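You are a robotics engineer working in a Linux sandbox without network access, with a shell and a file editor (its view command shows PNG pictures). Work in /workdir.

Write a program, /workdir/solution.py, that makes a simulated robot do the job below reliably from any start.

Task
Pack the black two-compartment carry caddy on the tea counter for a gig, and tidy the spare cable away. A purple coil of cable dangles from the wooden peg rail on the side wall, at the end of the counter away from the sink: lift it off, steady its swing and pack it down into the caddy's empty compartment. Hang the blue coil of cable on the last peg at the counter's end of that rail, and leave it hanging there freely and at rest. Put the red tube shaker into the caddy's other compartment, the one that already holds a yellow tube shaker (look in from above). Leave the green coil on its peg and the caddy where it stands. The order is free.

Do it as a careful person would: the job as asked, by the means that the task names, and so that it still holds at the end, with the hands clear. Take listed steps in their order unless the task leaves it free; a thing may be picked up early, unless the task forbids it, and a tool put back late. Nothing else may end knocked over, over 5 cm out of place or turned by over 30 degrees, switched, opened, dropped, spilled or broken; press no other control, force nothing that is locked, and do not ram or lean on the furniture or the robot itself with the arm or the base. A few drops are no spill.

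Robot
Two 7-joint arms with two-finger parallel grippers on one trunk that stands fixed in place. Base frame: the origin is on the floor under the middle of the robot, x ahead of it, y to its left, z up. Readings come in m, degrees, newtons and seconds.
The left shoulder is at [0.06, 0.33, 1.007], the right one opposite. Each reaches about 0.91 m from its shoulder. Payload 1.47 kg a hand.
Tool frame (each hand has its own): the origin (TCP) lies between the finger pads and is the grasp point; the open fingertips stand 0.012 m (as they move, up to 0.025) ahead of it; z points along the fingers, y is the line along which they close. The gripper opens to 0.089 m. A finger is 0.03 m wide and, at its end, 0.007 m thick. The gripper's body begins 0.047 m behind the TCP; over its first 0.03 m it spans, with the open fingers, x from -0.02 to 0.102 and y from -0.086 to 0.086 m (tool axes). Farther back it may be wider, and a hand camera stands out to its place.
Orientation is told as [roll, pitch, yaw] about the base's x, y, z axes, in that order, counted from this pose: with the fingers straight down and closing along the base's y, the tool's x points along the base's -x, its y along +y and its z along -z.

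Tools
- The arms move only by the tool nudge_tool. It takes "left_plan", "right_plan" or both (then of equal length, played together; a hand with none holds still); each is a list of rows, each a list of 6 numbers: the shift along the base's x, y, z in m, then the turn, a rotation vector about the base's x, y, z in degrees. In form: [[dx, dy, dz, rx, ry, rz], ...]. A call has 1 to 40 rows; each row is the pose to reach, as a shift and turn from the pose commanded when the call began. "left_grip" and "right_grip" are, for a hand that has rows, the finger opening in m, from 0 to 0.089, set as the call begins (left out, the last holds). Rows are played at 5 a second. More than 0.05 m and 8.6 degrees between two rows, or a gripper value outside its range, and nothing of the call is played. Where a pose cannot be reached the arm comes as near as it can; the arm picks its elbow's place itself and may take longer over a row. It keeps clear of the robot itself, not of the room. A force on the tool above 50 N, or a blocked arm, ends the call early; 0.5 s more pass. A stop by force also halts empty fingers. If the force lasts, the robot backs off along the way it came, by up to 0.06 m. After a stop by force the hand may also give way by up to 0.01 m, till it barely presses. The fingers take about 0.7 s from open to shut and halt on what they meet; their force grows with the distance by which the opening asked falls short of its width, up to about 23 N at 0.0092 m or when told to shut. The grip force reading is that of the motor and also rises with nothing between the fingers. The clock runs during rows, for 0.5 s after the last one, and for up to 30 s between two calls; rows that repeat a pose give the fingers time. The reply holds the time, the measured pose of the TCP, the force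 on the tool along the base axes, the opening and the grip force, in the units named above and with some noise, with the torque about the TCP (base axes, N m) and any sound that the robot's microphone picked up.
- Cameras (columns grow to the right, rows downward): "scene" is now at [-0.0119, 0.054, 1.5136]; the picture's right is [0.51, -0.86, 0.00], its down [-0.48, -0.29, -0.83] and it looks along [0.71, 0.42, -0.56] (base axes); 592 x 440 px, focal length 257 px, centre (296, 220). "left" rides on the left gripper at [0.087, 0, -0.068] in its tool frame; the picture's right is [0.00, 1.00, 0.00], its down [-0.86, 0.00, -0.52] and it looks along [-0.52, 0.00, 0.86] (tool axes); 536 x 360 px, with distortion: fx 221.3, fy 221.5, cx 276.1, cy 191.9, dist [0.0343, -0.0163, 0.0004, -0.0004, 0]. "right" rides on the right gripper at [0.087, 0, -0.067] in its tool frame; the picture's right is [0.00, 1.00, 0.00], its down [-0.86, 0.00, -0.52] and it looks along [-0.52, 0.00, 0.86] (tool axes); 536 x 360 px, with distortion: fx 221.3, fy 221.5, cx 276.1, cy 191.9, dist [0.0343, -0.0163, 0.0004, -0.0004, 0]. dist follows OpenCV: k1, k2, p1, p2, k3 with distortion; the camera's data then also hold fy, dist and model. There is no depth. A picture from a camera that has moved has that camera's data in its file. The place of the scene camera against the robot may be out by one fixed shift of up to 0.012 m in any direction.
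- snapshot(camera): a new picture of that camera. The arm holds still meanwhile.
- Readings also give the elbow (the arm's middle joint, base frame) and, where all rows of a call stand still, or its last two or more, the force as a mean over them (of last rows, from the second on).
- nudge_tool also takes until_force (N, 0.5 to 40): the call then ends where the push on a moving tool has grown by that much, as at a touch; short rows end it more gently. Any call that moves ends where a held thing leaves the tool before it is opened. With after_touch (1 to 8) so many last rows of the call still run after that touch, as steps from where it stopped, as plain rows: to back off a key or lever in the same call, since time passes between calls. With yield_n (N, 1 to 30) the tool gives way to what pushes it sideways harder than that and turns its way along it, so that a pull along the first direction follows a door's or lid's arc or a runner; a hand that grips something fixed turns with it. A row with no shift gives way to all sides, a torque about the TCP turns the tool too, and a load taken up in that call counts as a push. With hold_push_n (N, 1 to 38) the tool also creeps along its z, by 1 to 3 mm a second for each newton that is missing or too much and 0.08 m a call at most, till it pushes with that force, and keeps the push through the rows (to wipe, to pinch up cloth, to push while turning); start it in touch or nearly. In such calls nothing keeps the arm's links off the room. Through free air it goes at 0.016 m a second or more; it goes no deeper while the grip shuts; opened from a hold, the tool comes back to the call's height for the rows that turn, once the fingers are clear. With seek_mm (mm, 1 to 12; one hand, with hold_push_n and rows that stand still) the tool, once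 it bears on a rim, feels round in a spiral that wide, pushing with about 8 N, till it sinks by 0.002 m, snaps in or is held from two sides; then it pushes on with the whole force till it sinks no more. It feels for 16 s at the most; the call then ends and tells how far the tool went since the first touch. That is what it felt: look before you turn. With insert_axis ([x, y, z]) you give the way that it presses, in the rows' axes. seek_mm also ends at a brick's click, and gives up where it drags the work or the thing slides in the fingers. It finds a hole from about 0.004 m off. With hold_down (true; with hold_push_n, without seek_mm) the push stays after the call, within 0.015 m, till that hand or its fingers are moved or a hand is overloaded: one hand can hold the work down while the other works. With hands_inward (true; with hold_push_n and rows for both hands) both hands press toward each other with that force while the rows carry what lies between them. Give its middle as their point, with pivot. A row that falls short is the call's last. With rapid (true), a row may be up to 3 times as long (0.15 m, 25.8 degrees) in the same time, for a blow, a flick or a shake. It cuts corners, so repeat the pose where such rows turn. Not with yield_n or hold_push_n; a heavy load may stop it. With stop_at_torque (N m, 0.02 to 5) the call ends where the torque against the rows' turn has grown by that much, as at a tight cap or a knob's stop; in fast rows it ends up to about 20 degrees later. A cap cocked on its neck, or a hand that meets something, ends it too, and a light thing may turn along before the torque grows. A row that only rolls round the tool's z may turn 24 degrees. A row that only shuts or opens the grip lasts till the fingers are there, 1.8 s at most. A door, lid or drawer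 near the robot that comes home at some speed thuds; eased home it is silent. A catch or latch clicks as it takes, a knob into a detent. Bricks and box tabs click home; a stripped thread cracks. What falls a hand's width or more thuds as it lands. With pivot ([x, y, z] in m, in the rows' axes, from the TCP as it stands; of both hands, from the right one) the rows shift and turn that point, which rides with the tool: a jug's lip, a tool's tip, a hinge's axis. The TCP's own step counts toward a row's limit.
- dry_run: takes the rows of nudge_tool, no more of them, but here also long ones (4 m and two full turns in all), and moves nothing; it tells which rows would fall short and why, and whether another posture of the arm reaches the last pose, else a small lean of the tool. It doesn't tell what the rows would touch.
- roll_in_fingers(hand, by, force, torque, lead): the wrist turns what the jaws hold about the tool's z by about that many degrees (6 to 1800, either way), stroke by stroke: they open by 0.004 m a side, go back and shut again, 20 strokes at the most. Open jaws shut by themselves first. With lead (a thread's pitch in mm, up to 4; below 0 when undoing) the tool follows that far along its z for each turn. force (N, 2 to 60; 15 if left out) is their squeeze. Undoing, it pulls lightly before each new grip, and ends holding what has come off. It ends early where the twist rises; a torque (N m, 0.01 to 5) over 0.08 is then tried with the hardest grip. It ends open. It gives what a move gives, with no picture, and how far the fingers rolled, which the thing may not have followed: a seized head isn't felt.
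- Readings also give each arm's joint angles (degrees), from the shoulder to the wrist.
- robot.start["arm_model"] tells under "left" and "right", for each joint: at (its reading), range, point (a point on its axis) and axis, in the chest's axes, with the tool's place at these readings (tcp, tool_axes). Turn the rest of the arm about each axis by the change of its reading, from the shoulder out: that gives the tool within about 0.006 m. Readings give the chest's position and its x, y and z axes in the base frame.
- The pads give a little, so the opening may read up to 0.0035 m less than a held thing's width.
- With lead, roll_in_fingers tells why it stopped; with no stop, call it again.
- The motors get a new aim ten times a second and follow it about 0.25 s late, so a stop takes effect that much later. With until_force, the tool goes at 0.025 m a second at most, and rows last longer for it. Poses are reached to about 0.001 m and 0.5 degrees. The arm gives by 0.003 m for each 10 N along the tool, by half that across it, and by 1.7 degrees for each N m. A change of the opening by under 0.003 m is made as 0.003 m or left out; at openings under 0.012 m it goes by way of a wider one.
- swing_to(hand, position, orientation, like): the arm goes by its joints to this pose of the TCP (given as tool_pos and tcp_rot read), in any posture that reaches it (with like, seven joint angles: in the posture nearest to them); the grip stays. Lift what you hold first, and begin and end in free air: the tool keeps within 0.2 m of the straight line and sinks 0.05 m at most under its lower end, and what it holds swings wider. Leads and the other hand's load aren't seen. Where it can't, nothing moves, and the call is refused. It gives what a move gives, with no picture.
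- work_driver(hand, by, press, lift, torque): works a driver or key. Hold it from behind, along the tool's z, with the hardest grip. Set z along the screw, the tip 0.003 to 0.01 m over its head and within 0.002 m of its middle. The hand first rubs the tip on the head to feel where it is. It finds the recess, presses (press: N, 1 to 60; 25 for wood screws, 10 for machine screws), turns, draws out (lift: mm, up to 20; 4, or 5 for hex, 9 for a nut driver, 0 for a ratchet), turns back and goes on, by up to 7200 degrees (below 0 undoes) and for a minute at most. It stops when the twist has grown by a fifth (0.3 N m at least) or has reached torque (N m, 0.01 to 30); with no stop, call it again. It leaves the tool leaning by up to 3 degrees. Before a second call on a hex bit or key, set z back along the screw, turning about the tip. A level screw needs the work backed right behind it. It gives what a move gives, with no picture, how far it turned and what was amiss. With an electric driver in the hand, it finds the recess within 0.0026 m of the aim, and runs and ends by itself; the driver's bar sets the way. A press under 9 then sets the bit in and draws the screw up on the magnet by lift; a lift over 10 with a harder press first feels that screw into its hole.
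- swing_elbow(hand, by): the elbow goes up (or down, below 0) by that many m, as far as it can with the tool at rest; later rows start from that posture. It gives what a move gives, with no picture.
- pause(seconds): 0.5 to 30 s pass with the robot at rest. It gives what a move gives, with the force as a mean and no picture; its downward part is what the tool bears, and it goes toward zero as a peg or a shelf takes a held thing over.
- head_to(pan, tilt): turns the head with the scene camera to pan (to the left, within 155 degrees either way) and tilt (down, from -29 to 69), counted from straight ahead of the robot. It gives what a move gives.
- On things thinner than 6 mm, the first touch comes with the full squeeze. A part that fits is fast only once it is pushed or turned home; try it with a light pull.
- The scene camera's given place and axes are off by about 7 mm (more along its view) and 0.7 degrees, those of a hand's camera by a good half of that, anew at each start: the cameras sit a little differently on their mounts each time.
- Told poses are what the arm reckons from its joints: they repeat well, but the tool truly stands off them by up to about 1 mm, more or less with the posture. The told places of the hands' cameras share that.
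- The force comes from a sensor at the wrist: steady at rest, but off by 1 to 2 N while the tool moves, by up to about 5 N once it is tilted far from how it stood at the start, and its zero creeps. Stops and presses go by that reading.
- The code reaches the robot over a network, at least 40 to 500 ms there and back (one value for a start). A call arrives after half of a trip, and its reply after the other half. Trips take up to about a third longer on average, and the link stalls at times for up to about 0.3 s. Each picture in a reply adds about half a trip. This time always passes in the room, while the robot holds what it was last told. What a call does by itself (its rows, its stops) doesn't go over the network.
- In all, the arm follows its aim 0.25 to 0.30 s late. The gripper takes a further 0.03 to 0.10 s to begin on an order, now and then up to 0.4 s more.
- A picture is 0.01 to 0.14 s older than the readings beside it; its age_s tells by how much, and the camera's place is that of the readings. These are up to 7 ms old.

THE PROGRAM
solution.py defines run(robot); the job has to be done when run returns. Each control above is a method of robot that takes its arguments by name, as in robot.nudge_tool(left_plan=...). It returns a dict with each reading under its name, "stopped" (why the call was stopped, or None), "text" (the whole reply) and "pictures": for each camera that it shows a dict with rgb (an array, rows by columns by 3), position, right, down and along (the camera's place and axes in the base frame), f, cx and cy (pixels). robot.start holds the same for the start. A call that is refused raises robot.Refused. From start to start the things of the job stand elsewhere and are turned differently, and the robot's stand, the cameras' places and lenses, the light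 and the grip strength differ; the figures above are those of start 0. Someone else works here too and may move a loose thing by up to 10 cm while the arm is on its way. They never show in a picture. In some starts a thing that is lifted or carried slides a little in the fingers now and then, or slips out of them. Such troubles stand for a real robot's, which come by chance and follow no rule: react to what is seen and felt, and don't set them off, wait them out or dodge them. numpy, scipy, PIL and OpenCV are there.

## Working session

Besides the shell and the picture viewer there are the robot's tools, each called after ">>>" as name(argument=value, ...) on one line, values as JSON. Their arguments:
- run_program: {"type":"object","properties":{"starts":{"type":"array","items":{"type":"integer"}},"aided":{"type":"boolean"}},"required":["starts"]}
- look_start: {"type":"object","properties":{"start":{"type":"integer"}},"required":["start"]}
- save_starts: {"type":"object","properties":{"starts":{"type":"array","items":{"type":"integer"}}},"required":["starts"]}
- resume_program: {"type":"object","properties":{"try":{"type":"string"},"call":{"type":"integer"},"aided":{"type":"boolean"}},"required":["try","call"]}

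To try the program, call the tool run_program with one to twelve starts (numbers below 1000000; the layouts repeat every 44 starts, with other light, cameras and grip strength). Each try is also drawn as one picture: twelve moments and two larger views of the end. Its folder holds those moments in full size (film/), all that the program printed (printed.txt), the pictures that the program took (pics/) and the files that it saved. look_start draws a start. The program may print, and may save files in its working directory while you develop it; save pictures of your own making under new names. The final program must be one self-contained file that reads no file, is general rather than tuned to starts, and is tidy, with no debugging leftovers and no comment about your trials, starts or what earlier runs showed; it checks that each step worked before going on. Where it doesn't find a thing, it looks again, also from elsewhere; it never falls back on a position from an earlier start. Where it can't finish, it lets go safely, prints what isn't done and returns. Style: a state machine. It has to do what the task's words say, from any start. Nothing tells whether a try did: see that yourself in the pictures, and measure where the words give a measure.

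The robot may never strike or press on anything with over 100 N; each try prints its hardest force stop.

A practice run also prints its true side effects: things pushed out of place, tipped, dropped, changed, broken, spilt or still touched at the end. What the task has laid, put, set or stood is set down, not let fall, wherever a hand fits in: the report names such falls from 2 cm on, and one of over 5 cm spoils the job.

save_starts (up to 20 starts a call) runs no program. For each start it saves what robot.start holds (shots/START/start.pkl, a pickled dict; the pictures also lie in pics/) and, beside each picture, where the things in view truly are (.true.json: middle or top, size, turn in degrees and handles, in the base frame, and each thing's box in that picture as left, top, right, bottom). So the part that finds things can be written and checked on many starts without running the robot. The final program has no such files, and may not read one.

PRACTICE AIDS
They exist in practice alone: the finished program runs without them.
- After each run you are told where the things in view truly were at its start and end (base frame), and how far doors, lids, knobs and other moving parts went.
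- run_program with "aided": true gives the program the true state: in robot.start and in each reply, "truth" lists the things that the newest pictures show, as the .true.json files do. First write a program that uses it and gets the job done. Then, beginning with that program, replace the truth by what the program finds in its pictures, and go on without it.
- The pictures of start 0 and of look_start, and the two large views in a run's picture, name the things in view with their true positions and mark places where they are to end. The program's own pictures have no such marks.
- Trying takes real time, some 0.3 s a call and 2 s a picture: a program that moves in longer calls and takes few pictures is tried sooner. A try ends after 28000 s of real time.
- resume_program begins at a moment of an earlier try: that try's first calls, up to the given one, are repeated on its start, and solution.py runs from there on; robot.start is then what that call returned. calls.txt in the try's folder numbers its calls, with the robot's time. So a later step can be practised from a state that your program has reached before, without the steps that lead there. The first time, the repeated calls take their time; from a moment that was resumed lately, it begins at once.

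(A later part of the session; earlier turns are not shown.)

```bash
cd /workdir && cat dev/p4_see.py dev/p5_body.py
```

```text
# ------------------------------------------------------------------ seeing

def within(value, limits):
    return (value > limits[0]) & (value < limits[1])


def ramp(value, none, full):
    return np.clip((value - none) / (full - none), 0, 1)


def smoothed(rgb):
    return cv2.GaussianBlur(np.asarray(rgb, np.float32), (0, 0), 0.6) + 3


def white_balance(rgb):
    """The gains for red, green and blue that make the greyish parts of a picture grey."""
    sample = smoothed(rgb)[::3, ::3].reshape(-1, 3)
    sample = np.log(sample[(sample.min(axis=1) > 25) & (sample.max(axis=1) < 245)])
    tints, cast = sample - sample.mean(axis=1, keepdims=True), np.zeros(3, np.float32)
    for radius in (0.28, 0.18, 0.12):
        grey = tints[np.linalg.norm(tints - cast, axis=1) < radius]
        if len(grey) > 300:
            cast = np.median(grey, axis=0)
    return np.exp(-cast)


def evidence(rgb, gains):
    """For each surface, how much each pixel speaks for it (up to 1) or against it (down to -1)."""
    hue, saturation, value = cv2.split(cv2.cvtColor(smoothed(rgb) * gains, cv2.COLOR_RGB2HSV))

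    def tint(middle, width, least):
        return (ramp(np.abs(wrap(hue - middle)), width + 4, width - 2) * ramp(saturation, least - 0.05, least + 0.05)
                * ramp(saturation * value, 3, 8))

    def strands(mask):
        return cv2.morphologyEx(mask, cv2.MORPH_CLOSE, cv2.getStructuringElement(cv2.MORPH_ELLIPSE, (5, 5)))

    yellow = tint(47, 7, 0.55)
    wood, teal, red = tint(31, 12, 0.21) * (1 - yellow), tint(187, 15, 0.17), tint(2, 11, 0.48)
    purple, blue = strands(tint(272, 20, 0.22)), strands(tint(223, 17, 0.22))
    plain = np.clip(1 - wood - teal - red - yellow - purple - blue, 0, 1)
    light = value / np.clip(np.percentile(value, 90), 110, 190)
    bright, behind = plain * ramp(light, 0.45, 0.65), wood + teal + red
    maps = {"wood": wood - 0.35 * bright - teal, "teal": teal - 0.35 * bright - wood, "plain": plain - behind,
            "bright": bright - behind, "dark": plain * (2 * ramp(light, 0.42, 0.26) - 1)}
    for name, mask in (("machine", red), ("purple", purple), ("blue", blue)):
        maps[name] = 2 * mask - 1 + 0.75 * (plain - bright)
    maps["yellow"] = 1.25 * tint(46, 11, 0.42) - 0.25 - 0.75 * bright
    return maps


class View:
    """One picture: where it was taken from, and what its pixels show where the robot doesn't hide them."""

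    def __init__(self, camera, picture, gains, robot_balls):
        self.trust = 0.3 if camera == "scene" else 1.0
        self.position = np.array(picture["position"], float)
        self.axes = np.array([picture["right"], picture["down"], picture["along"]], float)
        self.lens = np.array([[picture["f"], 0, picture["cx"]], [0, picture.get("fy", picture["f"]), picture["cy"]], [0, 0, 1]])
        rgb = np.asarray(picture["rgb"], np.uint8)
        self.size = rgb.shape[1::-1]
        source = cv2.initUndistortRectifyMap(self.lens, np.array(picture.get("dist", [0.0] * 5), float), None,
                                             self.lens, self.size, cv2.CV_32FC1)
        inside = cv2.remap(np.ones(rgb.shape[:2], np.float32), *source, cv2.INTER_LINEAR)
        if camera != "scene":
            inside[-len(inside) // 14:] = 0         # the gripper's own body
        self.free = inside * (1 - self.covered(robot_balls))
        self.maps = evidence(cv2.remap(rgb, *source, cv2.INTER_LINEAR, borderMode=cv2.BORDER_REPLICATE), gains)
        self.sight, self.cache = None, {}

    def rays(self, u, v):
        return unit(np.stack([u, v, np.ones_like(u)], axis=-1) @ np.linalg.inv(self.lens).T @ self.axes)

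    def coarse_rays(self, every):
        return self.rays(*np.meshgrid(*[(np.arange(n // every) + 0.5) * n / (n // every) - 0.5 for n in self.size]))

    def distances(self, rays, boxes):
        """How far each ray goes before it meets one of the boxes."""
        nearest = np.full(rays.shape[:2], 9, np.float32)
        for place, half, _ in boxes:
            eye, enter, leave = apply(np.linalg.inv(place), self.position), 0, 9
            for k in range(3):
                along = np.float32(rays @ place[:3, k]) + np.float32(1e-7)
                a, b = np.float32(-half[k] - eye[k]) / along, np.float32(half[k] - eye[k]) / along
                enter, leave = np.maximum(enter, np.minimum(a, b)), np.minimum(leave, np.maximum(a, b))
            nearest = np.where(enter < leave, np.minimum(nearest, enter), nearest)
        return cv2.resize(nearest, self.size, interpolation=cv2.INTER_NEAREST)

    def set_scene(self, room, machine, caddy):
        """Works out what the room, the coffee machine and the caddy (boxes) put behind things and in front of them.

        The caddy, the kettle and a shaker's cap show by what they hide; red before the coffee machine tells nothing.
        """
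        rays, maps = self.coarse_rays(2), self.maps
        on_wood, on_tiles = room_surfaces(self.position, rays.reshape(-1, 3).T, stand_in(room)[None])
        known = cv2.resize(cv2.erode(np.float32(on_wood | on_tiles).reshape(rays.shape[:2]), np.ones((3, 3))), self.size)
        maps["caddy"] = known * maps["plain"] + (1 - known) * np.minimum(maps["plain"], 0.4 * maps["dark"])
        maps["kettle"] = known * maps["bright"]
        to_caddy, to_machine = self.distances(rays, caddy), self.distances(rays, machine)
        maps["cap"] = np.minimum(np.minimum(maps["plain"], maps["dark"] + 0.5), 0.5 * known * cv2.erode(np.float32(to_caddy > 5), np.ones((9, 9))))
        swollen = [(place, half + 0.012, rounding) for place, half, rounding in machine]
        maps["red"] = np.minimum(maps["machine"], np.float32(self.distances(rays, swollen) > 5))
        self.sight, self.cache = np.minimum(to_caddy, to_machine), {}

    def covered(self, balls):
        """The pixels that lie on some of the balls."""
        rays = self.coarse_rays(4)
        towards = balls[:, :3] - self.position
        distance = np.linalg.norm(towards, axis=1)
        apart = distance > balls[:, 3] + 0.015
        cosines = np.sqrt(1 - (balls[apart, 3] / distance[apart]) ** 2)
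        hit = (rays.astype(np.float32) @ unit(towards[apart]).T.astype(np.float32) > cosines).any(axis=2)
        return cv2.resize(hit.astype(np.float32), self.size)

    def blurred(self, surface, pixels):
        """The evidence for a surface (None: whether anything can be seen), blurred by about so many pixels."""
        level = int(np.clip(np.round(2 * np.log2(max(pixels, 0.5))), -1, 9))
        if (surface, level) not in self.cache:
            image = self.free * (1 if surface is None else self.maps[surface])
            self.cache[surface, level] = cv2.GaussianBlur(image.astype(np.float32), (0, 0), 2 ** (level / 2),
                                                          borderType=cv2.BORDER_CONSTANT)
        return self.cache[surface, level]

    def weigh(self, shape, poses, blur=0.0, seen=False, parts=None):
        """For each pose, the evidence summed over the solid angle of the shape; or the solid angle that is in sight."""
        relative = poses[:, :3, 3] - self.position
        matrix = (self.axes @ poses[:, :3, :3]).astype(np.float32)
        offset = (relative @ self.axes.T).astype(np.float32)[:, :, None]
        eye = -np.einsum("ni,nij->nj", relative, poses[:, :3, :3]).astype(np.float32)
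        distance = max(np.median(np.linalg.norm(relative + shape.middle @ poses[:, :3, :3].transpose(0, 2, 1), axis=1)), 0.1)
        pixels = self.lens[0, 0] * max(blur, 0.45 * shape.spacing) / distance
        (fx, _, cx), (_, fy, cy), _ = self.lens.astype(np.float32)
        total = np.zeros(len(poses))
        for surface, points, areas in shape.parts[:parts]:
            x, y, z = (matrix @ points + offset).transpose(1, 0, 2)
            angle = np.maximum(eye @ areas - np.sum(points * areas, axis=0), 0) * (z > 0.02)
            z = np.maximum(z, 0.02)
            u, v, far = fx * x / z + cx, fy * y / z + cy, np.sqrt(x * x + y * y + z * z)
            if shape.loose:
                angle *= far < cv2.remap(self.sight, u, v, cv2.INTER_NEAREST) + 0.015
            image = self.blurred(None if seen else surface, pixels)
            total += np.sum(angle / (far * far * far) * cv2.remap(image, u, v, cv2.INTER_LINEAR), axis=1)
        return total * distance

    def whole(self, shape, place):
        """What weigh would give for the shape's solid angle if nothing of it were hidden."""
        eye = apply(np.linalg.inv(place), self.position)[:, None]
        _, points, areas = shape.parts[0]
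        angle = np.sum(np.maximum(np.sum((eye - points) * areas, axis=0), 0) / np.linalg.norm(eye - points, axis=0) ** 3)
        return max(angle, 1e-9) * max(np.linalg.norm(eye[:, 0] - shape.middle), 0.1)


def climb(score, start, spread, rounds=14, width=48):
    """The parameters near start that score best, by an evolution strategy; and their score."""
    random = np.random.default_rng(1)
    mean, scatter = np.array(start, float), np.diag(np.square(spread))
    weights = np.log(width / 4 + 0.5) - np.log(np.arange(1, width // 4 + 1))
    weights /= weights.sum()
    for _ in range(rounds):
        steps = random.multivariate_normal(np.zeros(len(mean)), scatter, width, method="eigh") * (np.array(spread) > 0)
        best = steps[np.argsort(-score(mean + steps))[:len(weights)]]
        mean, scatter = mean + weights @ best, 0.35 * scatter + 0.65 * best.T @ (weights[:, None] * best)
    return mean, score(mean[None])[0]


def peaks(trials, values, count, apart):
    """Which are the best trials that differ from each other by more than apart in some parameter."""
    chosen = []
    for i in np.argsort(-values)[:400]:
        if len(chosen) < count and all((np.abs(trials[i] - trials[k]) > apart).any() for k in chosen):
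            chosen.append(i)
    return chosen


def grid(*ranges):
    return np.stack(np.meshgrid(*[np.arange(*r) for r in ranges], indexing="ij"), axis=-1).reshape(-1, len(ranges))


def room_surfaces(origin, rays, stands):
    """Which rays end on wood and which on tiles if the robot stands in the room at x, y, turned by some degrees."""
    (px, py, oz), (rx, ry, dz), stands = (np.asarray(a, np.float32) for a in (origin, rays, stands))
    c, s = np.cos(np.radians(stands[:, 2:])), np.sin(np.radians(stands[:, 2:]))
    ox, oy = stands[:, :1] + c * px - s * py, stands[:, 1:2] + s * px + c * py
    dx, dy = c * rx - s * ry, s * rx + c * ry
    t = (RAIL_FACE - oy) / np.maximum(dy, 1e-4)
    rail = within(ox + t * dx, RAIL_X) & within(oz + t * dz, RAIL_Z)
    top, under = ((level - oz) / np.minimum(dz, -1e-4) for level in (COUNTER_TOP, COUNTER_TOP - COUNTER_THICK))
    t = np.maximum(top, (COUNTER_FRONT - ox) / np.maximum(dx, 1e-4) * (ox + top * dx < COUNTER_FRONT))
    x, y = ox + t * dx, oy + t * dy
    counter = (t < under) & within(x, (COUNTER_FRONT - 0.001, BACK_WALL)) & within(y, COUNTER_Y)
    sink = within(x, SINK_X) & within(y, SINK_Y)
    t = (BACK_WALL - ox) / np.maximum(dx, 1e-4)
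    return rail | (counter & ~sink), within(oy + t * dy, COUNTER_Y) & within(oz + t * dz, (COUNTER_TOP, TILES_TOP))


def room_agreement(samples, stands):
    total = 0
    for origin, rays, wood, teal in samples:
        on_wood, on_tiles = room_surfaces(origin, rays, stands)
        total = total + on_wood @ wood + on_tiles @ teal
    return total


def stand_in(room):
    inverse = np.linalg.inv(room)
    return np.array([inverse[0, 3], inverse[1, 3], np.degrees(np.arctan2(inverse[1, 0], inverse[0, 0]))])


def room_samples(views, count, borders):
    """Rays of pixels with their evidence for wood and tiles: from all over the pictures, or from near colour borders."""
    random, samples = np.random.default_rng(2), []
    for view in views:
        wood, teal = view.blurred("wood", 0.7), view.blurred("teal", 0.7)
        chance = view.free.astype(float) + 1e-9
        if borders:
            edges = np.abs(wood - view.blurred("wood", 8)) + np.abs(teal - view.blurred("teal", 8))
            chance *= 0.03 + (cv2.GaussianBlur(edges, (0, 0), 3) > 0.15)
        v, u = np.unravel_index(random.choice(chance.size, count, p=chance.ravel() / chance.sum()), chance.shape)
        weight = (view.trust if borders else 1) * chance.mean() / np.maximum(chance[v, u], 0.03) / count
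        samples.append((view.position, view.rays(u, v).T, np.float32(weight * wood[v, u]), np.float32(weight * teal[v, u])))
    return samples


def find_room(views, near=None):
    """The room's pose, and which share of the wood and tiles in the pictures it accounts for."""
    samples = room_samples(views, 900, False)
    if near is None:
        stands = grid((-1.0, 0.01, 0.125), (-1.45, -0.19, 0.125), (-180, 180, 15))
        values = np.concatenate([room_agreement(samples, part) for part in np.array_split(stands, 8)])
        stand = max((climb(lambda p: room_agreement(samples, p), start, [0.06, 0.06, 6], 10)
                     for start in stands[peaks(stands, values, 5, [0.2, 0.2, 20])]), key=lambda found: found[1])[0]
    else:
        stand = stand_in(near)
    fine = room_samples(views, 5000, True)
    stand = climb(lambda p: room_agreement(fine, p), stand, [0.015, 0.015, 1.2])[0]
    coloured = sum(np.maximum(wood, 0).sum() + np.maximum(teal, 0).sum() for _, _, wood, teal in samples)
    share = room_agreement(samples, stand[None])[0] / max(coloured, 0.05)
    return np.linalg.inv(pose([stand[0], stand[1], 0], turn(Z, stand[2]))), share


def outline(half_x, half_y, corner, height, count, shift=0.0):
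    """Evenly spaced points round a level rectangle with rounded corners, the first one repeated at the end."""
    angles = np.radians(np.concatenate([np.linspace(k, k + 90, 9) for k in (0, 90, 180, 270)] + [[360]]))
    signs = np.repeat([[1, 1], [-1, 1], [-1, -1], [1, -1], [1, 1]], [9, 9, 9, 9, 1], axis=0)
    dense = signs * [half_x - corner, half_y - corner] + corner * np.column_stack([np.cos(angles), np.sin(angles)])
    run = np.concatenate([[0], np.cumsum(np.linalg.norm(np.diff(dense, axis=0), axis=1) + 1e-9)])
    x, y = (np.interp(np.linspace(0, run[-1], count + 1), run, dense[:, k]) for k in (0, 1))
    return np.column_stack([x + shift, y, np.full(count + 1, height)])


class Shape:
    """The surface of a thing as small patches. Each part is a surface's name and its outlines from the bottom up."""

    def __init__(self, spacing, *parts, loose=False):
        self.spacing, self.loose, self.parts = spacing, loose, []
        for surface, levels in parts:
            count = max(12, int(max(4 * (level[0] + level[1]) - 1.7 * level[2] for level in levels) / spacing))
            lines = [outline(*level[:4], count, *level[4:]) for level in levels]
            mesh = np.concatenate([np.linspace(a, b, int(np.ceil(np.linalg.norm(b - a, axis=1).mean() / spacing)), False)
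                                   for a, b in zip(lines, lines[1:])] + [lines[-1][None]])
            points = (mesh[1:, 1:] + mesh[1:, :-1] + mesh[:-1, 1:] + mesh[:-1, :-1]) / 4
            areas = np.cross(mesh[1:, 1:] - mesh[:-1, :-1], mesh[1:, :-1] - mesh[:-1, 1:]) / 2
            self.parts.append((surface, np.float32(points.reshape(-1, 3).T), np.float32(areas.reshape(-1, 3).T)))
        self.middle = self.parts[0][1].mean(axis=1)


def round_levels(*profile):
    return [(radius, radius, radius, height) for radius, height in profile]


def coil_shape(colour):
    angles = np.radians(np.arange(0, 361, 45))
    profile = zip(COIL_RADIUS + COIL_HALF_WIDTH * np.cos(angles), COIL_HALF_THICK * np.sin(angles))
    return Shape(0.012, (colour, round_levels(*profile)), loose=True)


def shaker_shape(colour):
    r, neck = SHAKER_RADIUS, SHAKER_HALF - SHAKER_CAP
    return Shape(0.008, (colour, round_levels((0, -SHAKER_HALF), (r, -SHAKER_HALF), (r, neck))),
                 ("cap", round_levels((r, neck), (r, SHAKER_HALF), (0, SHAKER_HALF))), loose=True)


def caddy_shape(spacing):
    tub = [(*CADDY_FOOT, 0.02, 0), (*CADDY_RIM, CADDY_CORNER, CADDY_HEIGHT), (0, CADDY_RIM[1] - CADDY_RIM[0], 0, CADDY_HEIGHT)]
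    return Shape(spacing, ("caddy", tub))


def machine_shape():
    body, head = MACHINE_BLOCKS
    return Shape(0.02, ("machine", [(*(high - low)[:2] / 2, 0.015, height, (low + high)[0] / 2)
                                    for low, high in (body, head) for height in (low[2], high[2])]
                        + [(0.1, 0, 0, head[1][2])]))


def kettle_shape():
    return Shape(0.015, ("kettle", round_levels(*KETTLE_PROFILE)))


def varied(base, changes):
    """Poses that are shifted and turned (degrees) from a base pose, in its own axes."""
    out = np.tile(np.eye(4), (len(changes), 1, 1))
    out[:, :3, 3], out[:, :3, :3] = changes[:, :3], Rotation.from_rotvec(changes[:, 3:], degrees=True).as_matrix()
    return base @ out


def support(views, shape, poses, blur=0.0):
    return sum(view.trust * view.weigh(shape, poses, blur) for view in views)


class Sighting:
    """A shape at a pose: its score in some views, how well it fits them (-1 to 1), and which share of it shows."""

    def __init__(self, views, shape, place):
        self.pose, self.score = place, support(views, shape, place[None])[0]
        seen = np.array([view.weigh(shape, place[None], seen=True, parts=1)[0] for view in views])
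        coloured = np.array([view.weigh(shape, place[None], parts=1)[0] for view in views])
        trust = [view.trust for view in views]
        self.fit = coloured @ trust / max(seen @ trust, 1e-6)
        self.shown = max(part / view.whole(shape, place) for part, view in zip(seen, views))


def refine(views, shape, guess, spread, about=None):
    """The best sighting near a guess; spread tells how far it may be off along and about its own axes, or those given."""
    spread, about = np.array(spread, float), guess if about is None else about
    rest = np.linalg.inv(about) @ guess
    reach = spread[:3].max()
    tether = 0.002 * max(view.trust * view.weigh(shape, guess[None], seen=True, parts=1)[0] for view in views) + 1e-6
    change = np.zeros(6)
    for blur, scale in ((0.6 * reach, 1), (0, 0.3)) if reach > 0.008 else ((0, 1),):
        change = climb(lambda p: support(views, shape, varied(about, p) @ rest, blur) - tether * np.sum((p / (spread + 1e-6)) ** 4, axis=1),
                       change, scale * spread, 4 + 2 * np.count_nonzero(spread))[0]
    return Sighting(views, shape, varied(about, change[None])[0] @ rest)


def search(views, shape, guesses, spread, count=2):
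    """The best sighting of a shape near any of many guesses."""
    reach = max(spread[:3])
    values = np.concatenate([support(views, shape, part, 0.6 * reach) for part in np.array_split(guesses, len(guesses) // 400 + 1)])
    marks = np.column_stack([guesses[:, :3, 3], 0.1 * np.abs(guesses[:, :3, 0]), 0.1 * np.abs(guesses[:, :3, 2])])
    return max((refine(views, shape, guesses[i], spread) for i in peaks(marks, values, count, 3 * reach)),
               key=lambda sighting: sighting.score)


# ------------------------------------------------------------------ moving

HANDS = ("left", "right")


class Stuck(Exception):
    """A step didn't work; the text tells what was seen or felt."""


class Body:
    """The robot's latest readings, and its simple moves."""

    def __init__(self, robot):
        self.robot, self.readings = robot, robot.start
        self.chest = pose(robot.start["chest position"], np.array(robot.start["chest axes"]).T)
        self.arms = {hand: Arm(hand, robot.start["arm_model"][hand], self.chest) for hand in HANDS}
        self.gains = {camera: white_balance(picture["rgb"]) for camera, picture in robot.start["pictures"].items()}
        self.cameras = {}
        for hand in HANDS:
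            picture = robot.start["pictures"][hand]
            camera = pose(picture["position"], np.array([picture["right"], picture["down"], picture["along"]]).T)
            self.cameras[hand] = np.linalg.inv(self.tool(hand)) @ camera

    def call(self, control, **arguments):
        try:
            self.readings = getattr(self.robot, control)(**arguments)
        except self.robot.Refused as refusal:
            raise Stuck(f"{control} was refused: {refusal}")
        return self.readings["stopped"]

    def tool(self, hand):
        rotation = Rotation.from_euler("xyz", self.readings[hand + "_tcp_rot"], degrees=True).as_matrix()
        return pose(self.readings[hand + "_tool_pos"], rotation @ TOOL_DOWN)

    def joints(self, hand):
        return np.array(self.readings[hand + "_joint angles"], float)

    def opening(self, hand):
        return float(np.clip(self.readings[hand + "_opening"], 0, MAX_OPENING))

    def force(self, hand):
        return np.array(self.readings[hand + "_ft_force"], float)

    def balls(self, hand, arm_margin, hand_margin):
        arm, shape = self.arms[hand], hand_balls(self.opening(hand))
        centres = np.concatenate([arm_centres(arm, arm.links(self.joints(hand)))[0], apply(self.tool(hand), shape[:, :3])])
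        return np.column_stack([centres, np.concatenate([ARM_BALLS[:, 4] + arm_margin, shape[:, 3] + hand_margin])])

    def view(self, camera, picture=None):
        picture = picture or self.robot.snapshot(camera=camera)["pictures"][camera]
        return View(camera, picture, self.gains[camera], np.concatenate([self.balls(hand, 0.012, 0.004) for hand in HANDS]))

    def face(self, point):
        """Turns the head to a point."""
        x, y, z = point - np.array(self.robot.start["pictures"]["scene"]["position"]) * Z
        self.call("head_to", pan=float(np.clip(np.degrees(np.arctan2(y, x)), -150, 150)),
                  tilt=float(np.clip(np.degrees(np.arctan2(-z, np.hypot(x, y))), -25, 65)))

    def move(self, hand, target, step=0.025, **options):
        """A straight move that starts and ends softly; gives why it was stopped, if it was."""
        shift, spin = difference(self.tool(hand), target)
        length = max(np.linalg.norm(shift) / step, np.linalg.norm(spin) / min(200 * step, 5.5))
        if length > 36:
            halfway = between(self.tool(hand), target, np.linalg.norm(shift) / 1.5 + 1e-6, np.linalg.norm(spin) / 1.5 + 1e-6)[0]
            return self.move(hand, halfway, step, **options) or self.move(hand, target, step, **options)
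        count = int(np.ceil(length)) + 2
        speeds = np.minimum(np.minimum(np.arange(count), np.arange(count)[::-1]) + 1, 3)
        rows = np.outer(np.cumsum(speeds) / speeds.sum(), np.concatenate([shift, spin]))
        return self.call("nudge_tool", **{hand + "_plan": rows.tolist()}, **options)

    def grip(self, hand, opening):
        self.call("nudge_tool", **{hand + "_plan": [[0.0] * 6] * 4, hand + "_grip": float(opening)})

    def travel(self, hand, choices, obstacles, load=()):
        """Takes the hand to the start of one of the ways; gives that way."""
        shape = np.concatenate([hand_balls(self.opening(hand)), np.reshape(load, (-1, 4))])
        planner = Planner(self.arms[hand], obstacles, shape)
        for _ in range(6):
            route = planner.route(self.joints(hand), choices.ways, choices.costs) if len(choices.costs) else None
            if route is None:
                raise Stuck(f"the {hand} arm has no free way there")
            steps, which = route
            while steps:
                step = steps.pop(0)
                if isinstance(step, float):
                    stopped = self.call("swing_elbow", hand=hand, by=step + 0.003 * float(np.sign(step)))
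                else:
                    stopped = self.move(hand, step)
                if stopped:
                    raise Stuck(stopped)
                if not planner.holds(self.joints(hand), steps, choices.ways[which]):
                    break
            else:
                return choices.ways[which]
        raise Stuck(f"the {hand} arm doesn't take the postures that were planned")
```

```bash
cd /workdir && cat dev/p6_scene.py
```

```text
# ---------------------------------------------------- what is known of the room

LEVEL = (0.012, 0.012, 0, 0, 0, 0)


class Scene:
    """Where the room and the things in it were last seen; None stands for not found."""

    def __init__(self, room):
        self.room = room
        self.caddy = self.machine = self.kettle = self.yellow = None
        self.things = {"purple": None, "blue": None, "red": None}
        self.shapes = {name: coil_shape(name) for name in COILS}
        self.shapes.update(red=shaker_shape("red"), yellow=shaker_shape("yellow"), machine=machine_shape(),
                           kettle=kettle_shape(), caddy=caddy_shape(0.012), rough_caddy=caddy_shape(0.03))

    def prepare(self, views):
        machine = [] if self.machine is None else [box(self.machine, *corners) for corners in MACHINE_BLOCKS]
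        caddy = [] if self.caddy is None else caddy_boxes(self.caddy) + [box(self.caddy, [*-CADDY_FOOT, -0.001], [*CADDY_FOOT, 0])]
        for view in views:
            view.set_scene(self.room, machine, caddy)
        return views

    def on_counter(self, step, x=(0.13, 0.66), y=(-0.8, 0.05), turns=(0,), own=np.eye(4)):
        """Poses all over a part of the counter's top."""
        return np.array([self.room @ pose([*spot, COUNTER_TOP], turn(Z, degrees)) @ own
                         for spot in grid((*x, step), (*y, step)) for degrees in turns])

    def find_fixtures(self, views):
        """Finds the coffee machine, the kettle, the caddy and the yellow shaker in it."""
        self.prepare(views)
        for name in ("machine", "kettle"):
            found = search(views, self.shapes[name], self.on_counter(0.025, x=(0.4, 0.66)), LEVEL)
            if found.fit > 0.1 and found.shown > 0.2:
                setattr(self, name, found.pose)
        self.find_caddy(views)

    def find_caddy(self, views):
        guesses = self.on_counter(0.04, x=(0.16, 0.6), y=(-0.85, -0.05), turns=range(0, 180, 15))
        found = search(views, self.shapes["rough_caddy"], guesses, (0.02, 0.02, 0, 0, 0, 6), 3)
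        for spread in ((0.008, 0.008, 0, 0, 0, 4), (0.005, 0.005, 0, 0, 0, 1.5)):
            found = refine(views, self.shapes["caddy"], found.pose, spread)
        self.caddy = self.yellow = None
        if found.fit < 0.4 or found.shown < 0.5:
            return
        self.caddy = found.pose
        self.prepare(views)
        guesses = np.array([self.caddy @ pose([x, y, CADDY_FLOOR + SHAKER_HALF])
                            for x, y in grid((-0.09, 0.091, 0.015), (-0.135, 0.136, 0.015)) if abs(x) > 0.025])
        found = search(views, self.shapes["yellow"], guesses, (0.008, 0.008, 0, 0, 0, 0))
        across = apply(np.linalg.inv(self.caddy), found.pose[:3, 3])[0]
        if found.fit > 0.1 and 0.02 < abs(across) < CADDY_RIM[0]:
            self.yellow = found.pose
            self.caddy = self.caddy @ pose(rotation=turn(Z, 0 if across > 0 else 180))

    def rests(self, name):
        """The ways in which a thing can rest: for each, guesses at its pose and how far they may be off."""
        if name == "red":
            lying = pose(SHAKER_RADIUS * Z, frame(X, Z))
            return [(self.on_counter(0.02, own=pose(SHAKER_HALF * Z)), LEVEL),
                    (self.on_counter(0.03, turns=range(0, 360, 30), own=lying), (0, 0.015, 0.015, 12, 0, 0))]
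        hung = np.array([self.room @ pose([0, y, HUNG_HEIGHT], frame(Y, Z)) for y in (0.04, 0.015, -0.01, -0.035)])
        rests = [(self.on_counter(0.02, own=pose(COIL_HALF_THICK * Z, frame(-Z, X))), LEVEL), (hung, (0.005, 0.008, 0.01, 1, 1, 0))]
        if self.caddy is not None:
            packed = [self.caddy @ pose(rotation=turn(Z, degrees)) @ leaning(foot, top, along) for degrees in (0, 180)
                      for foot, top in ((0.085, 0.02), (0.06, 0.02), (0.025, 0.15)) for along in (-0.06, -0.03, 0, 0.03, 0.06)]
            rests.append((np.array(packed), (0.004, 0.012, 0.012, 4, 4, 0)))
        return rests

    def locate(self, name, views):
        """The best sighting of a loose thing, or None."""
        shape = self.shapes[name]
        found = [search(views, shape, guesses, spread) for guesses, spread in self.rests(name)]
        best = max(found, key=lambda sighting: sighting.score)
        return best if best.fit > 0.1 and best.shown > 0.25 else None

    def update(self, views, names):
        """Takes over where the views show these things; forgets those that are plainly gone from their place."""
        self.prepare(views)
        for name in names:
            found, old = self.locate(name, views), self.things[name]
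            was = None if old is None else Sighting(views, self.shapes[name], old)
            if found and (was is None or found.shown > 0.5 or (was.shown > 0.25 and was.fit < 0)):
                self.things[name] = found.pose
            elif was and was.shown > 0.5 and was.fit < -0.1:
                self.things[name] = None

    def hangs(self, name):
        """Whether a coil hangs on the last peg."""
        if name not in COILS or self.things[name] is None:
            return False
        place = np.linalg.inv(self.room) @ self.things[name]
        x, y, z = place[:3, 3]
        return abs(x) < 0.045 and PEG_TIP[1] < y < SIDE_WALL and abs(z - HUNG_HEIGHT) < 0.035 and abs(place[2, 2]) < 0.3

    def is_done(self, name):
        if name == "blue":
            return self.hangs(name)
        if self.things[name] is None or self.yellow is None:
            return False
        x, y, z = (np.linalg.inv(self.caddy) @ self.things[name])[:3, 3]
        across = x if name == "red" else -x
        return 0.01 < across < CADDY_RIM[0] and abs(y) < CADDY_RIM[1] and z < (0.085 if name == "red" else 0.115)

    def obstacles(self, others, without=None, counter=True):
        """All that is to be kept clear of; where something hasn't been found, all of its part of the counter."""
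        boxes, balls = furniture(self.room, counter) + others.boxes, [others.balls]
        if self.caddy is None:
            boxes.append(box(self.room, [0.06, -0.85, 0.9], [BACK_WALL, SIDE_WALL, 1.15]))
        else:
            boxes += caddy_boxes(self.caddy)
        if self.machine is None or self.kettle is None:
            boxes.append(box(self.room, [0.44, -0.85, 0.9], [BACK_WALL, SIDE_WALL, 1.16]))
        for place, make in ((self.machine, machine_boxes), (self.kettle, kettle_boxes), (self.yellow, shaker_boxes)):
            boxes += [] if place is None else make(place)
        for name, place in self.things.items():
            if name != without and place is not None:
                if name in COILS:
                    balls.append(thing_balls(name, place))
                else:
                    boxes += shaker_boxes(place)
        if without != "purple" and self.things["purple"] is None:
            boxes.append(box(self.room, [-0.105, 0.02, 1.19], [0.105, SIDE_WALL, 1.41]))
        return Obstacles(boxes, np.concatenate(balls))

    def free_places(self, name, obstacles, shoulder):
        """Where a thing can be set down on the bare counter, and what each place costs."""
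        own = pose(COIL_HALF_THICK * Z, frame(-Z, X)) if name in COILS else pose(SHAKER_HALF * Z)
        edge = COIL_RADIUS + 0.015 if name in COILS else 0.06
        places = self.on_counter(0.025, x=(COUNTER_FRONT + edge, 0.45), y=(SINK_Y[1] + edge, COUNTER_Y[1] - edge), own=own)
        balls = thing_balls(name, np.eye(4))
        gap = obstacles.gap(carried(places, balls), balls[:, 3])
        costs = tightness(gap, 0.08) + 8 * np.abs(np.linalg.norm(places[:, :3, 3] - shoulder, axis=1) - 0.5)
        best = [i for i in peaks(places[:, :3, 3], -costs - 9 * (gap < 0.008), 8, 0.04) if gap[i] >= 0.008]
        return places[best], costs[best] - costs.min()

    def shaker_places(self):
        """Where the red shaker can stand in the yellow one's compartment, and what each place costs."""
        spots = grid((0.052, 0.074, 0.01), (-0.12, 0.121, 0.04))
        places = np.array([self.caddy @ pose([x, y, CADDY_FLOOR + SHAKER_HALF]) for x, y in spots])
        apart = np.linalg.norm(places[:, :2, 3] - self.yellow[:2, 3], axis=1)
        costs = 15 * np.abs(spots[:, 0] - 0.062) + tightness(apart - 0.05, 0.12) + 0.2 * (np.abs(spots[:, 1]) > 0.1)
        return places[apart > 0.08], costs[apart > 0.08]
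```

```bash
cd /workdir && cat dev/p7_job.py dev/build.sh dev/logw.py dev/dbg.py
```

```text
# ------------------------------------------------------- the state machine

GOALS = {"purple": "the purple coil isn't packed in the caddy's empty compartment",
         "blue": "the blue coil doesn't hang on the last peg",
         "red": "the red shaker isn't in the yellow shaker's compartment"}
WIDTHS = {"purple": (0.012, 0.042), "blue": (0.012, 0.042), "red": (0.036, 0.056)}
MOST_TRIES, MOST_TROUBLES = 6, 20


class Job:
    """Each state is a method that does one step, checks it, and gives the next state."""

    def __init__(self, robot):
        self.body = Body(robot)
        self.scene = None
        self.views = [self.body.view(camera, picture) for camera, picture in robot.start["pictures"].items()]
        self.hand = None            # the hand at work
        self.name = None            # the thing at work
        self.grasp = None           # the tool's pose in that thing's frame
        self.holding = False
        self.aside = False          # whether the thing goes to a free place on the counter instead of to its goal
        self.way = None
        self.tries = dict.fromkeys(GOALS, 0)
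        self.troubles = 0
        self.inspected = False

    def run(self):
        state = self.orient
        while state:
            try:
                state = state()
            except Stuck as trouble:
                print(f"{state.__name__} ({self.name}): {trouble}")
                self.troubles += 1
                state = self.recover if self.troubles < MOST_TROUBLES else self.finish

    # ---- helpers

    def work_zone(self):
        return Obstacles([box(self.scene.room, [-0.15, -0.7, 0.85], [0.55, SIDE_WALL, 1.55])])

    def in_the_way(self, hand):
        balls = self.body.balls(hand, 0, 0)
        return self.work_zone().gap(balls[None, :, :3], balls[:, 3])[0] < 0

    def obstacles(self, hand, without=None, counter=True, parked=False):
        """What this hand has to keep clear of; with parked, as it will be once the other arm is out of the way."""
        other = HANDS[hand == "left"]
        balls = () if parked and self.in_the_way(other) else self.body.balls(other, 0.02, 0.02)
        return self.scene.obstacles(Obstacles(trunk(self.body.chest), balls), without, counter)

    def planner(self, hand):
        return Planner(self.body.arms[hand], self.obstacles(hand, self.name, parked=True), hand_balls(COIL_OPENING))

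    def employ(self, hand):
        """Makes this hand the one at work, and parks the other if it is in the way."""
        other, self.hand = HANDS[hand == "left"], hand
        if self.in_the_way(other):
            obstacles = self.obstacles(other)
            try:
                self.body.travel(other, parkings(obstacles, self.body.arms[other], self.work_zone()), obstacles)
            except Stuck as trouble:
                print(f"parking the {other} arm: {trouble}")

    def look_from(self, target, towards, distance):
        """Views of a place in the room from a hand's camera, if one can get there, and from the head."""
        room, offers = self.scene.room, []
        target = apply(room, target)
        for hand in HANDS:
            obstacles = self.obstacles(hand, parked=True)
            choices = vantages(obstacles, self.body.cameras[hand], target, room[:3, :3] @ towards,
                               room[:3, :3] @ np.cross(towards, X if abs(towards[2]) > 0.7 else Z), distance)
            price = Planner(self.body.arms[hand], obstacles, hand_balls(MAX_OPENING)).price(choices)
            offers.append((price + np.linalg.norm(self.body.arms[hand].shoulder - apply(room, [0.2, -0.2, 1.1]))
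                           + 0.5 * (self.hand not in (None, hand)), hand, choices))
        price, hand, choices = min(offers, key=lambda offer: offer[0])
        views = []
        if np.isfinite(price):
            self.employ(hand)
            if self.body.opening(hand) < MAX_OPENING - 0.01:
                self.body.grip(hand, MAX_OPENING)
            self.body.travel(hand, choices, self.obstacles(hand))
            views.append(self.body.view(hand))
        self.body.face(apply(room, [0.2, -0.25, 1.1]))
        return views + [self.body.view("scene")]

    def above_caddy(self):
        middle = [0.25, -0.45, 0.97]
        if self.scene.caddy is not None:
            middle = apply(np.linalg.inv(self.scene.room) @ self.scene.caddy, 0.06 * Z)
        return middle, np.array([-0.15, 0, 1]), 0.42

    def grasps(self, thing):
        """The grasps that may be tried on the thing at work, the better ones first, and what each costs."""
        if self.name not in COILS:
            return [(shaker_grasp(tilt, flip), 0.004 * tilt) for tilt in (15, 30, 0, 45, 60, 75, 88) for flip in (1, -1)]
        lead = 0.009 if abs(thing[2, 2]) > 0.9 else 0.02
        return [(coil_grasp(tilt, flip, lead), 0.003 * abs(tilt)) for tilt in (0, 15, -15, 30, -30, 45, -45) for flip in (1, -1)]

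    def takings(self, hand, thing, grasp, parked=False):
        if self.scene.hangs(self.name):
            return unhooking(self.obstacles(hand, self.name, parked=parked), self.scene.room, thing, grasp)
        return lifting(self.obstacles(hand, self.name, False, parked), self.name, thing, grasp).cheapest(40)

    def landings(self, hand, grasp, aside, parked=False):
        scene, obstacles = self.scene, self.obstacles(hand, self.name, not aside, parked)
        if aside:
            places, costs = scene.free_places(self.name, obstacles, self.body.arms[hand].shoulder)
            if not len(places):
                raise Stuck("there is no free place on the counter")
            return setting(obstacles, self.name, places, costs, grasp, 0.07).cheapest(100)
        if self.name == "blue":
            return hanging(obstacles, scene.room, grasp)
        if self.name == "purple":
            return packing(obstacles, scene.caddy, grasp).cheapest(100)
        return setting(obstacles, self.name, *scene.shaker_places(), grasp, 0.15).cheapest(120)

    def best_offer(self, aside):
        """The hand and the grasp with which the thing is best both taken and put down, or None."""
        thing, best, least = self.scene.things[self.name], None, np.inf
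        for hand in sorted(HANDS, key=lambda hand: hand != self.hand):
            if np.linalg.norm(thing[:3, 3] - self.body.arms[hand].shoulder) > 1.03:
                continue
            planner = self.planner(hand)
            for grasp, cost in self.grasps(thing):
                cost += 0.5 * (hand != self.hand)
                if cost + 0.15 < least:
                    cost += planner.price(self.takings(hand, thing, grasp, True))
                if cost + 0.15 < least:
                    cost += planner.price(self.landings(hand, grasp, aside, True))
                    if cost < least:
                        best, least = (hand, grasp), cost
        return best, least

    def has_hold(self):
        return within(self.body.opening(self.hand), WIDTHS[self.name])

    def move(self, target, step=0.02, force=8):
        """A short move near things that must not meet any."""
        stopped = self.body.move(self.hand, target, step, until_force=force)
        if stopped:
            raise Stuck(stopped)

    def measure_grasp(self):
        """Looks how the thing lies in the fingers; tells whether that differs from what was thought."""
        view = self.scene.prepare([self.body.view(self.hand)])
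        tool = self.body.tool(self.hand)
        expected = tool @ np.linalg.inv(self.grasp)
        found = refine(view, self.scene.shapes[self.name], expected, (0.008, 0.003, 0.008, 0, 8, 0), about=tool)
        shift, spin = difference(expected, found.pose)
        print("   in hand", np.round(1000 * shift @ tool[:3, :3]), np.round(spin @ tool[:3, :3]), round(found.fit, 2), round(found.shown, 2))
        changed = found.fit > 0.1 and (np.linalg.norm(shift) > 0.008 or np.linalg.norm(spin) > 7)
        if changed:
            self.grasp = np.linalg.inv(found.pose) @ tool
        return changed, view

    # ---- states

    def orient(self):
        """Finds the room from where the robot stands, turning the head if the first pictures don't do."""
        room, share = find_room(self.views)
        for pan in (0, 45, -45, 90, -90):
            if share > 0.5:
                break
            self.body.call("head_to", pan=pan, tilt=30)
            self.views.append(self.body.view("scene"))
            room, share = find_room(self.views)
        if share < 0.4:
            print("the counter and the peg rail weren't found")
            return self.finish
        self.scene = Scene(room)
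        return self.survey

    def survey(self):
        """Looks into the caddy from above and over the counter, and from further places while something is missing."""
        scene, views = self.scene, []
        end = ([0.32, -0.14, 0.95], np.array([-0.45, -0.1, 1]), 0.4)
        rail = ([0, 0.04, HUNG_HEIGHT], np.array([-0.1, -1, 0.2]), 0.33)
        views += self.look_from(*end)
        scene.room = find_room(self.views + views, scene.room)[0]
        scene.find_caddy(scene.prepare(self.views + views))
        spot = self.above_caddy()
        scene.caddy = scene.yellow = None
        views += self.look_from(*spot)
        for lean in ((-0.3, 0.6, 1), (-0.3, -0.6, 1), (-0.7, 0, 1), None):
            scene.room = find_room(self.views + views, scene.room)[0]
            scene.find_fixtures(views)
            if scene.yellow is not None or lean is None:
                break
            views += self.look_from(self.above_caddy()[0], np.array(lean), 0.4)
        scene.update(views, GOALS)
        self.views += views
        return self.choose

    def search(self):
        """Looks for the thing at work from several places."""
        places = [([0.32, -0.14, 0.95], np.array([-0.45, -0.1, 1]), 0.4), self.above_caddy(),
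                  ([0.35, -0.5, 0.95], np.array([-0.3, -0.5, 1]), 0.42), ([0.35, -0.2, 0.95], np.array([-0.8, 0.3, 1]), 0.36)]
        if self.name in COILS:
            places.insert(0 if self.name == "purple" else 2, ([0, 0.04, HUNG_HEIGHT], np.array([-0.1, -1, 0.2]), 0.33))
        views = []
        for place in places:
            views += self.look_from(*place)
            self.scene.update(views, [self.name])
            if self.scene.things[self.name] is not None:
                return self.choose
        print(f"the {self.name} thing wasn't found")
        self.tries[self.name] = MOST_TRIES
        return self.choose

    def choose(self):
        """Takes up the next part of the job that is open and can be done."""
        scene = self.scene
        for name in GOALS:
            blocked = scene.hangs("purple") if name == "blue" else scene.yellow is None
            if not scene.is_done(name) and not blocked and self.tries[name] < MOST_TRIES:
                self.name, self.inspected = name, False
                return self.search if scene.things[name] is None else self.plan
        self.name = None
        return self.finish if self.inspected else self.inspect

    def plan(self):
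        """Chooses a hand and a grasp; a thing that can't go straight to its goal is first brought nearer."""
        self.tries[self.name] += 1
        offer, cost = self.best_offer(False)
        self.aside = False
        if cost > 2.5 and self.tries[self.name] < 4:
            other, other_cost = self.best_offer(True)
            if other_cost + 2 < cost:
                offer, self.aside = other, True
        print("   plan", self.name, offer and offer[0], round(cost, 2), self.aside)
        if offer is None:
            print(f"no arm reaches the {self.name} thing with a grasp that is of use")
            self.tries[self.name] = MOST_TRIES
            return self.choose
        self.employ(offer[0])
        self.grasp = offer[1]
        self.body.grip(self.hand, COIL_OPENING if self.name in COILS else SHAKER_OPENING)
        return self.approach

    def approach(self):
        """Goes in front of the thing and looks again, until it is seen where the way leads."""
        scene = self.scene
        for _ in range(4):
            before = scene.things[self.name]
            self.way = self.body.travel(self.hand, self.takings(self.hand, before, self.grasp), self.obstacles(self.hand))
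            view = self.body.view(self.hand)
            if scene.hangs(self.name):
                scene.room = find_room(self.views + [view] * 2, scene.room)[0]
            scene.update([view], GOALS)
            after = scene.things[self.name]
            if after is None:
                return self.choose
            shift = after[:3, 3] - before[:3, 3]
            print("   approach", np.round(1000 * shift))
            if np.linalg.norm(shift) > 0.03 or abs(after[:3, 2] @ before[:3, 2]) < 0.95:
                return self.choose
            if np.linalg.norm(shift) < 0.004:
                self.way = moved(self.way, shift)
                return self.take
        raise Stuck("the thing isn't seen twice in the same place")

    def take(self):
        """Brings the fingers round the thing, shuts them and lifts it clear."""
        body, hand, thing = self.body, self.hand, self.scene.things[self.name]
        grasp_at = 1 if self.scene.hangs(self.name) else 2
        try:
            for target in self.way[1:grasp_at + 1]:
                self.move(target, 0.012, 4)
            there = Sighting(self.scene.prepare([body.view(hand)]), self.scene.shapes[self.name], thing)
            print("   there", round(there.fit, 2), round(there.shown, 2))
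            if there.fit < -0.2:
                raise Stuck("the thing isn't seen between the fingers")
            body.grip(hand, 0)
            print("   width", body.opening(hand))
            if not self.has_hold():
                raise Stuck(f"the fingers shut to {body.opening(hand):.3f} m")
        except Stuck:
            body.grip(hand, COIL_OPENING if self.name in COILS else SHAKER_OPENING)
            for target in self.way[grasp_at - 1::-1]:
                body.move(hand, target, 0.015)
            raise
        self.holding, self.scene.things[self.name] = True, None
        for target in self.way[grasp_at + 1:]:
            self.move(target, 0.012, 15)
        return self.steady

    def steady(self):
        """Holds still until the load is quiet, and checks that it is in the fingers."""
        for _ in range(5):
            before = self.body.force(self.hand)
            self.body.call("pause", seconds=1.0)
            if np.linalg.norm(self.body.force(self.hand) - before) < 0.6:
                break
        print("   force", self.body.force(self.hand))
        if not self.has_hold():
            raise Stuck("the fingers are empty after the lift")
        self.measure_grasp()
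        return self.carry

    def carry(self):
        """Takes the thing above its place, and looks again how it lies in the fingers."""
        for _ in range(4):
            load = thing_balls(self.name, np.linalg.inv(self.grasp))
            self.way = self.body.travel(self.hand, self.landings(self.hand, self.grasp, self.aside),
                                        self.obstacles(self.hand, self.name), load)
            if not self.has_hold():
                raise Stuck("the fingers are empty after the carry")
            changed, views = self.measure_grasp()
            if not changed:
                break
        return self.lower

    def lower(self):
        """Brings the thing down until its place bears it."""
        body, hand, (start, near, seat) = self.body, self.hand, self.way[:3]
        try:
            self.move(near, 0.015, 5)
            for _ in range(2):
                touched = body.move(hand, shifted(seat, -0.025 * Z), 0.005, until_force=3)
                above = body.tool(hand)[2, 3] - seat[2, 3]
                print("   lower", bool(touched), round(above, 4), body.force(hand))
                if not self.has_hold():
                    raise Stuck("the fingers are empty on the way down")
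                if touched and above < 0.018:
                    return self.release
            raise Stuck(f"{'stopped' if touched else 'nothing felt'} {above:.3f} m above the expected place")
        except Stuck:
            for target in (near, start)[body.tool(hand)[2, 3] > near[2, 3] + 0.002:]:
                body.move(hand, target, 0.015)
            raise

    def release(self):
        """Lets go, draws back, and looks where the thing has come to rest."""
        body, hand, scene = self.body, self.hand, self.scene
        scene.things[self.name] = body.tool(hand) @ np.linalg.inv(self.grasp)
        away = self.way[3][:3, 3] - self.way[2][:3, 3]
        body.grip(hand, max(COIL_RELEASE if self.name in COILS else SHAKER_RELEASE, body.opening(hand) + 0.016))
        self.holding = False
        self.move(shifted(body.tool(hand), away), 0.012)
        for _ in range(5):
            before = scene.things[self.name]
            body.call("pause", seconds=1.3)
            scene.update([body.view(hand)], [self.name])
            after = scene.things[self.name]
            print("   rest", after is not None and np.round(1000 * (after - before)[:3, 3]), scene.is_done(self.name))
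            if after is None or np.linalg.norm((after - before)[:3, 3]) < 0.003:
                break
        return self.choose

    def recover(self):
        """After trouble: goes on with what is still held, else looks afresh where things are."""
        if self.scene is None or self.hand is None:
            return self.orient if self.scene is None else self.survey
        if self.holding and self.has_hold():
            self.tries[self.name] += 1
            self.aside = self.aside or self.tries[self.name] >= 4
            return self.steady
        self.holding = False
        if self.scene.caddy is None:
            return self.survey
        self.scene.update([self.body.view(self.hand), self.body.view("scene")], GOALS)
        return self.choose

    def inspect(self):
        """Looks at the result from above the caddy, which also takes the hand clear of everything."""
        self.inspected = True
        self.scene.update(self.look_from(*self.above_caddy()), GOALS)
        return self.choose

    def finish(self):
        """Tells what isn't done."""
        missing = [text for name, text in GOALS.items() if self.scene is None or not self.scene.is_done(name)]
        print("not done: " + "; ".join(missing) if missing else "done")


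def run(robot):
    Job(robot).run()
cd /workdir/dev; cat p1_kin.py p2_plan.py p3_world.py p4_see.py p5_body.py p6_scene.py p7_job.py > lib.py
if [ "$1" = final ]; then cp lib.py ../solution.py; else cat lib.py logw.py dbg.py > ../solution.py; fi


class Logger:
    def __init__(s, robot):
        s.r = robot; s.start = robot.start; s.Refused = robot.Refused; s.log = []
    def __getattr__(s, n):
        def f(**k):
            r = getattr(s.r, n)(**k); s.log.append((n, k, r)); return r
        return f
    def save(s):
        import pickle; pickle.dump((s.start, s.log), open('log.pkl', 'wb'))


_run = run
def run(robot):
    import time, traceback
    robot = Logger(robot); job = Job(robot); t0 = time.process_time(); states = []
    def wrap_state(n):
        f = getattr(job, n)
        def g():
            import copy
            states.append((n, len(robot.log), job.name, job.hand, job.grasp, job.scene and {k: copy.copy(getattr(job.scene, k)) for k in ('room','caddy','machine','kettle','yellow','things')}))
            print('[%s t=%.0f call %d]' % (n, job.body.readings['t'], len(robot.log))); return f()
        g.__name__ = n; setattr(job, n, g)
    for n in ('orient','survey','search','choose','plan','approach','take','steady','carry','lower','release','recover','inspect','finish'): wrap_state(n)
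    try: job.run()
    except Exception: traceback.print_exc(); print('CRASH')
    import pickle; pickle.dump((robot.start, robot.log, states), open('log.pkl', 'wb'))
```

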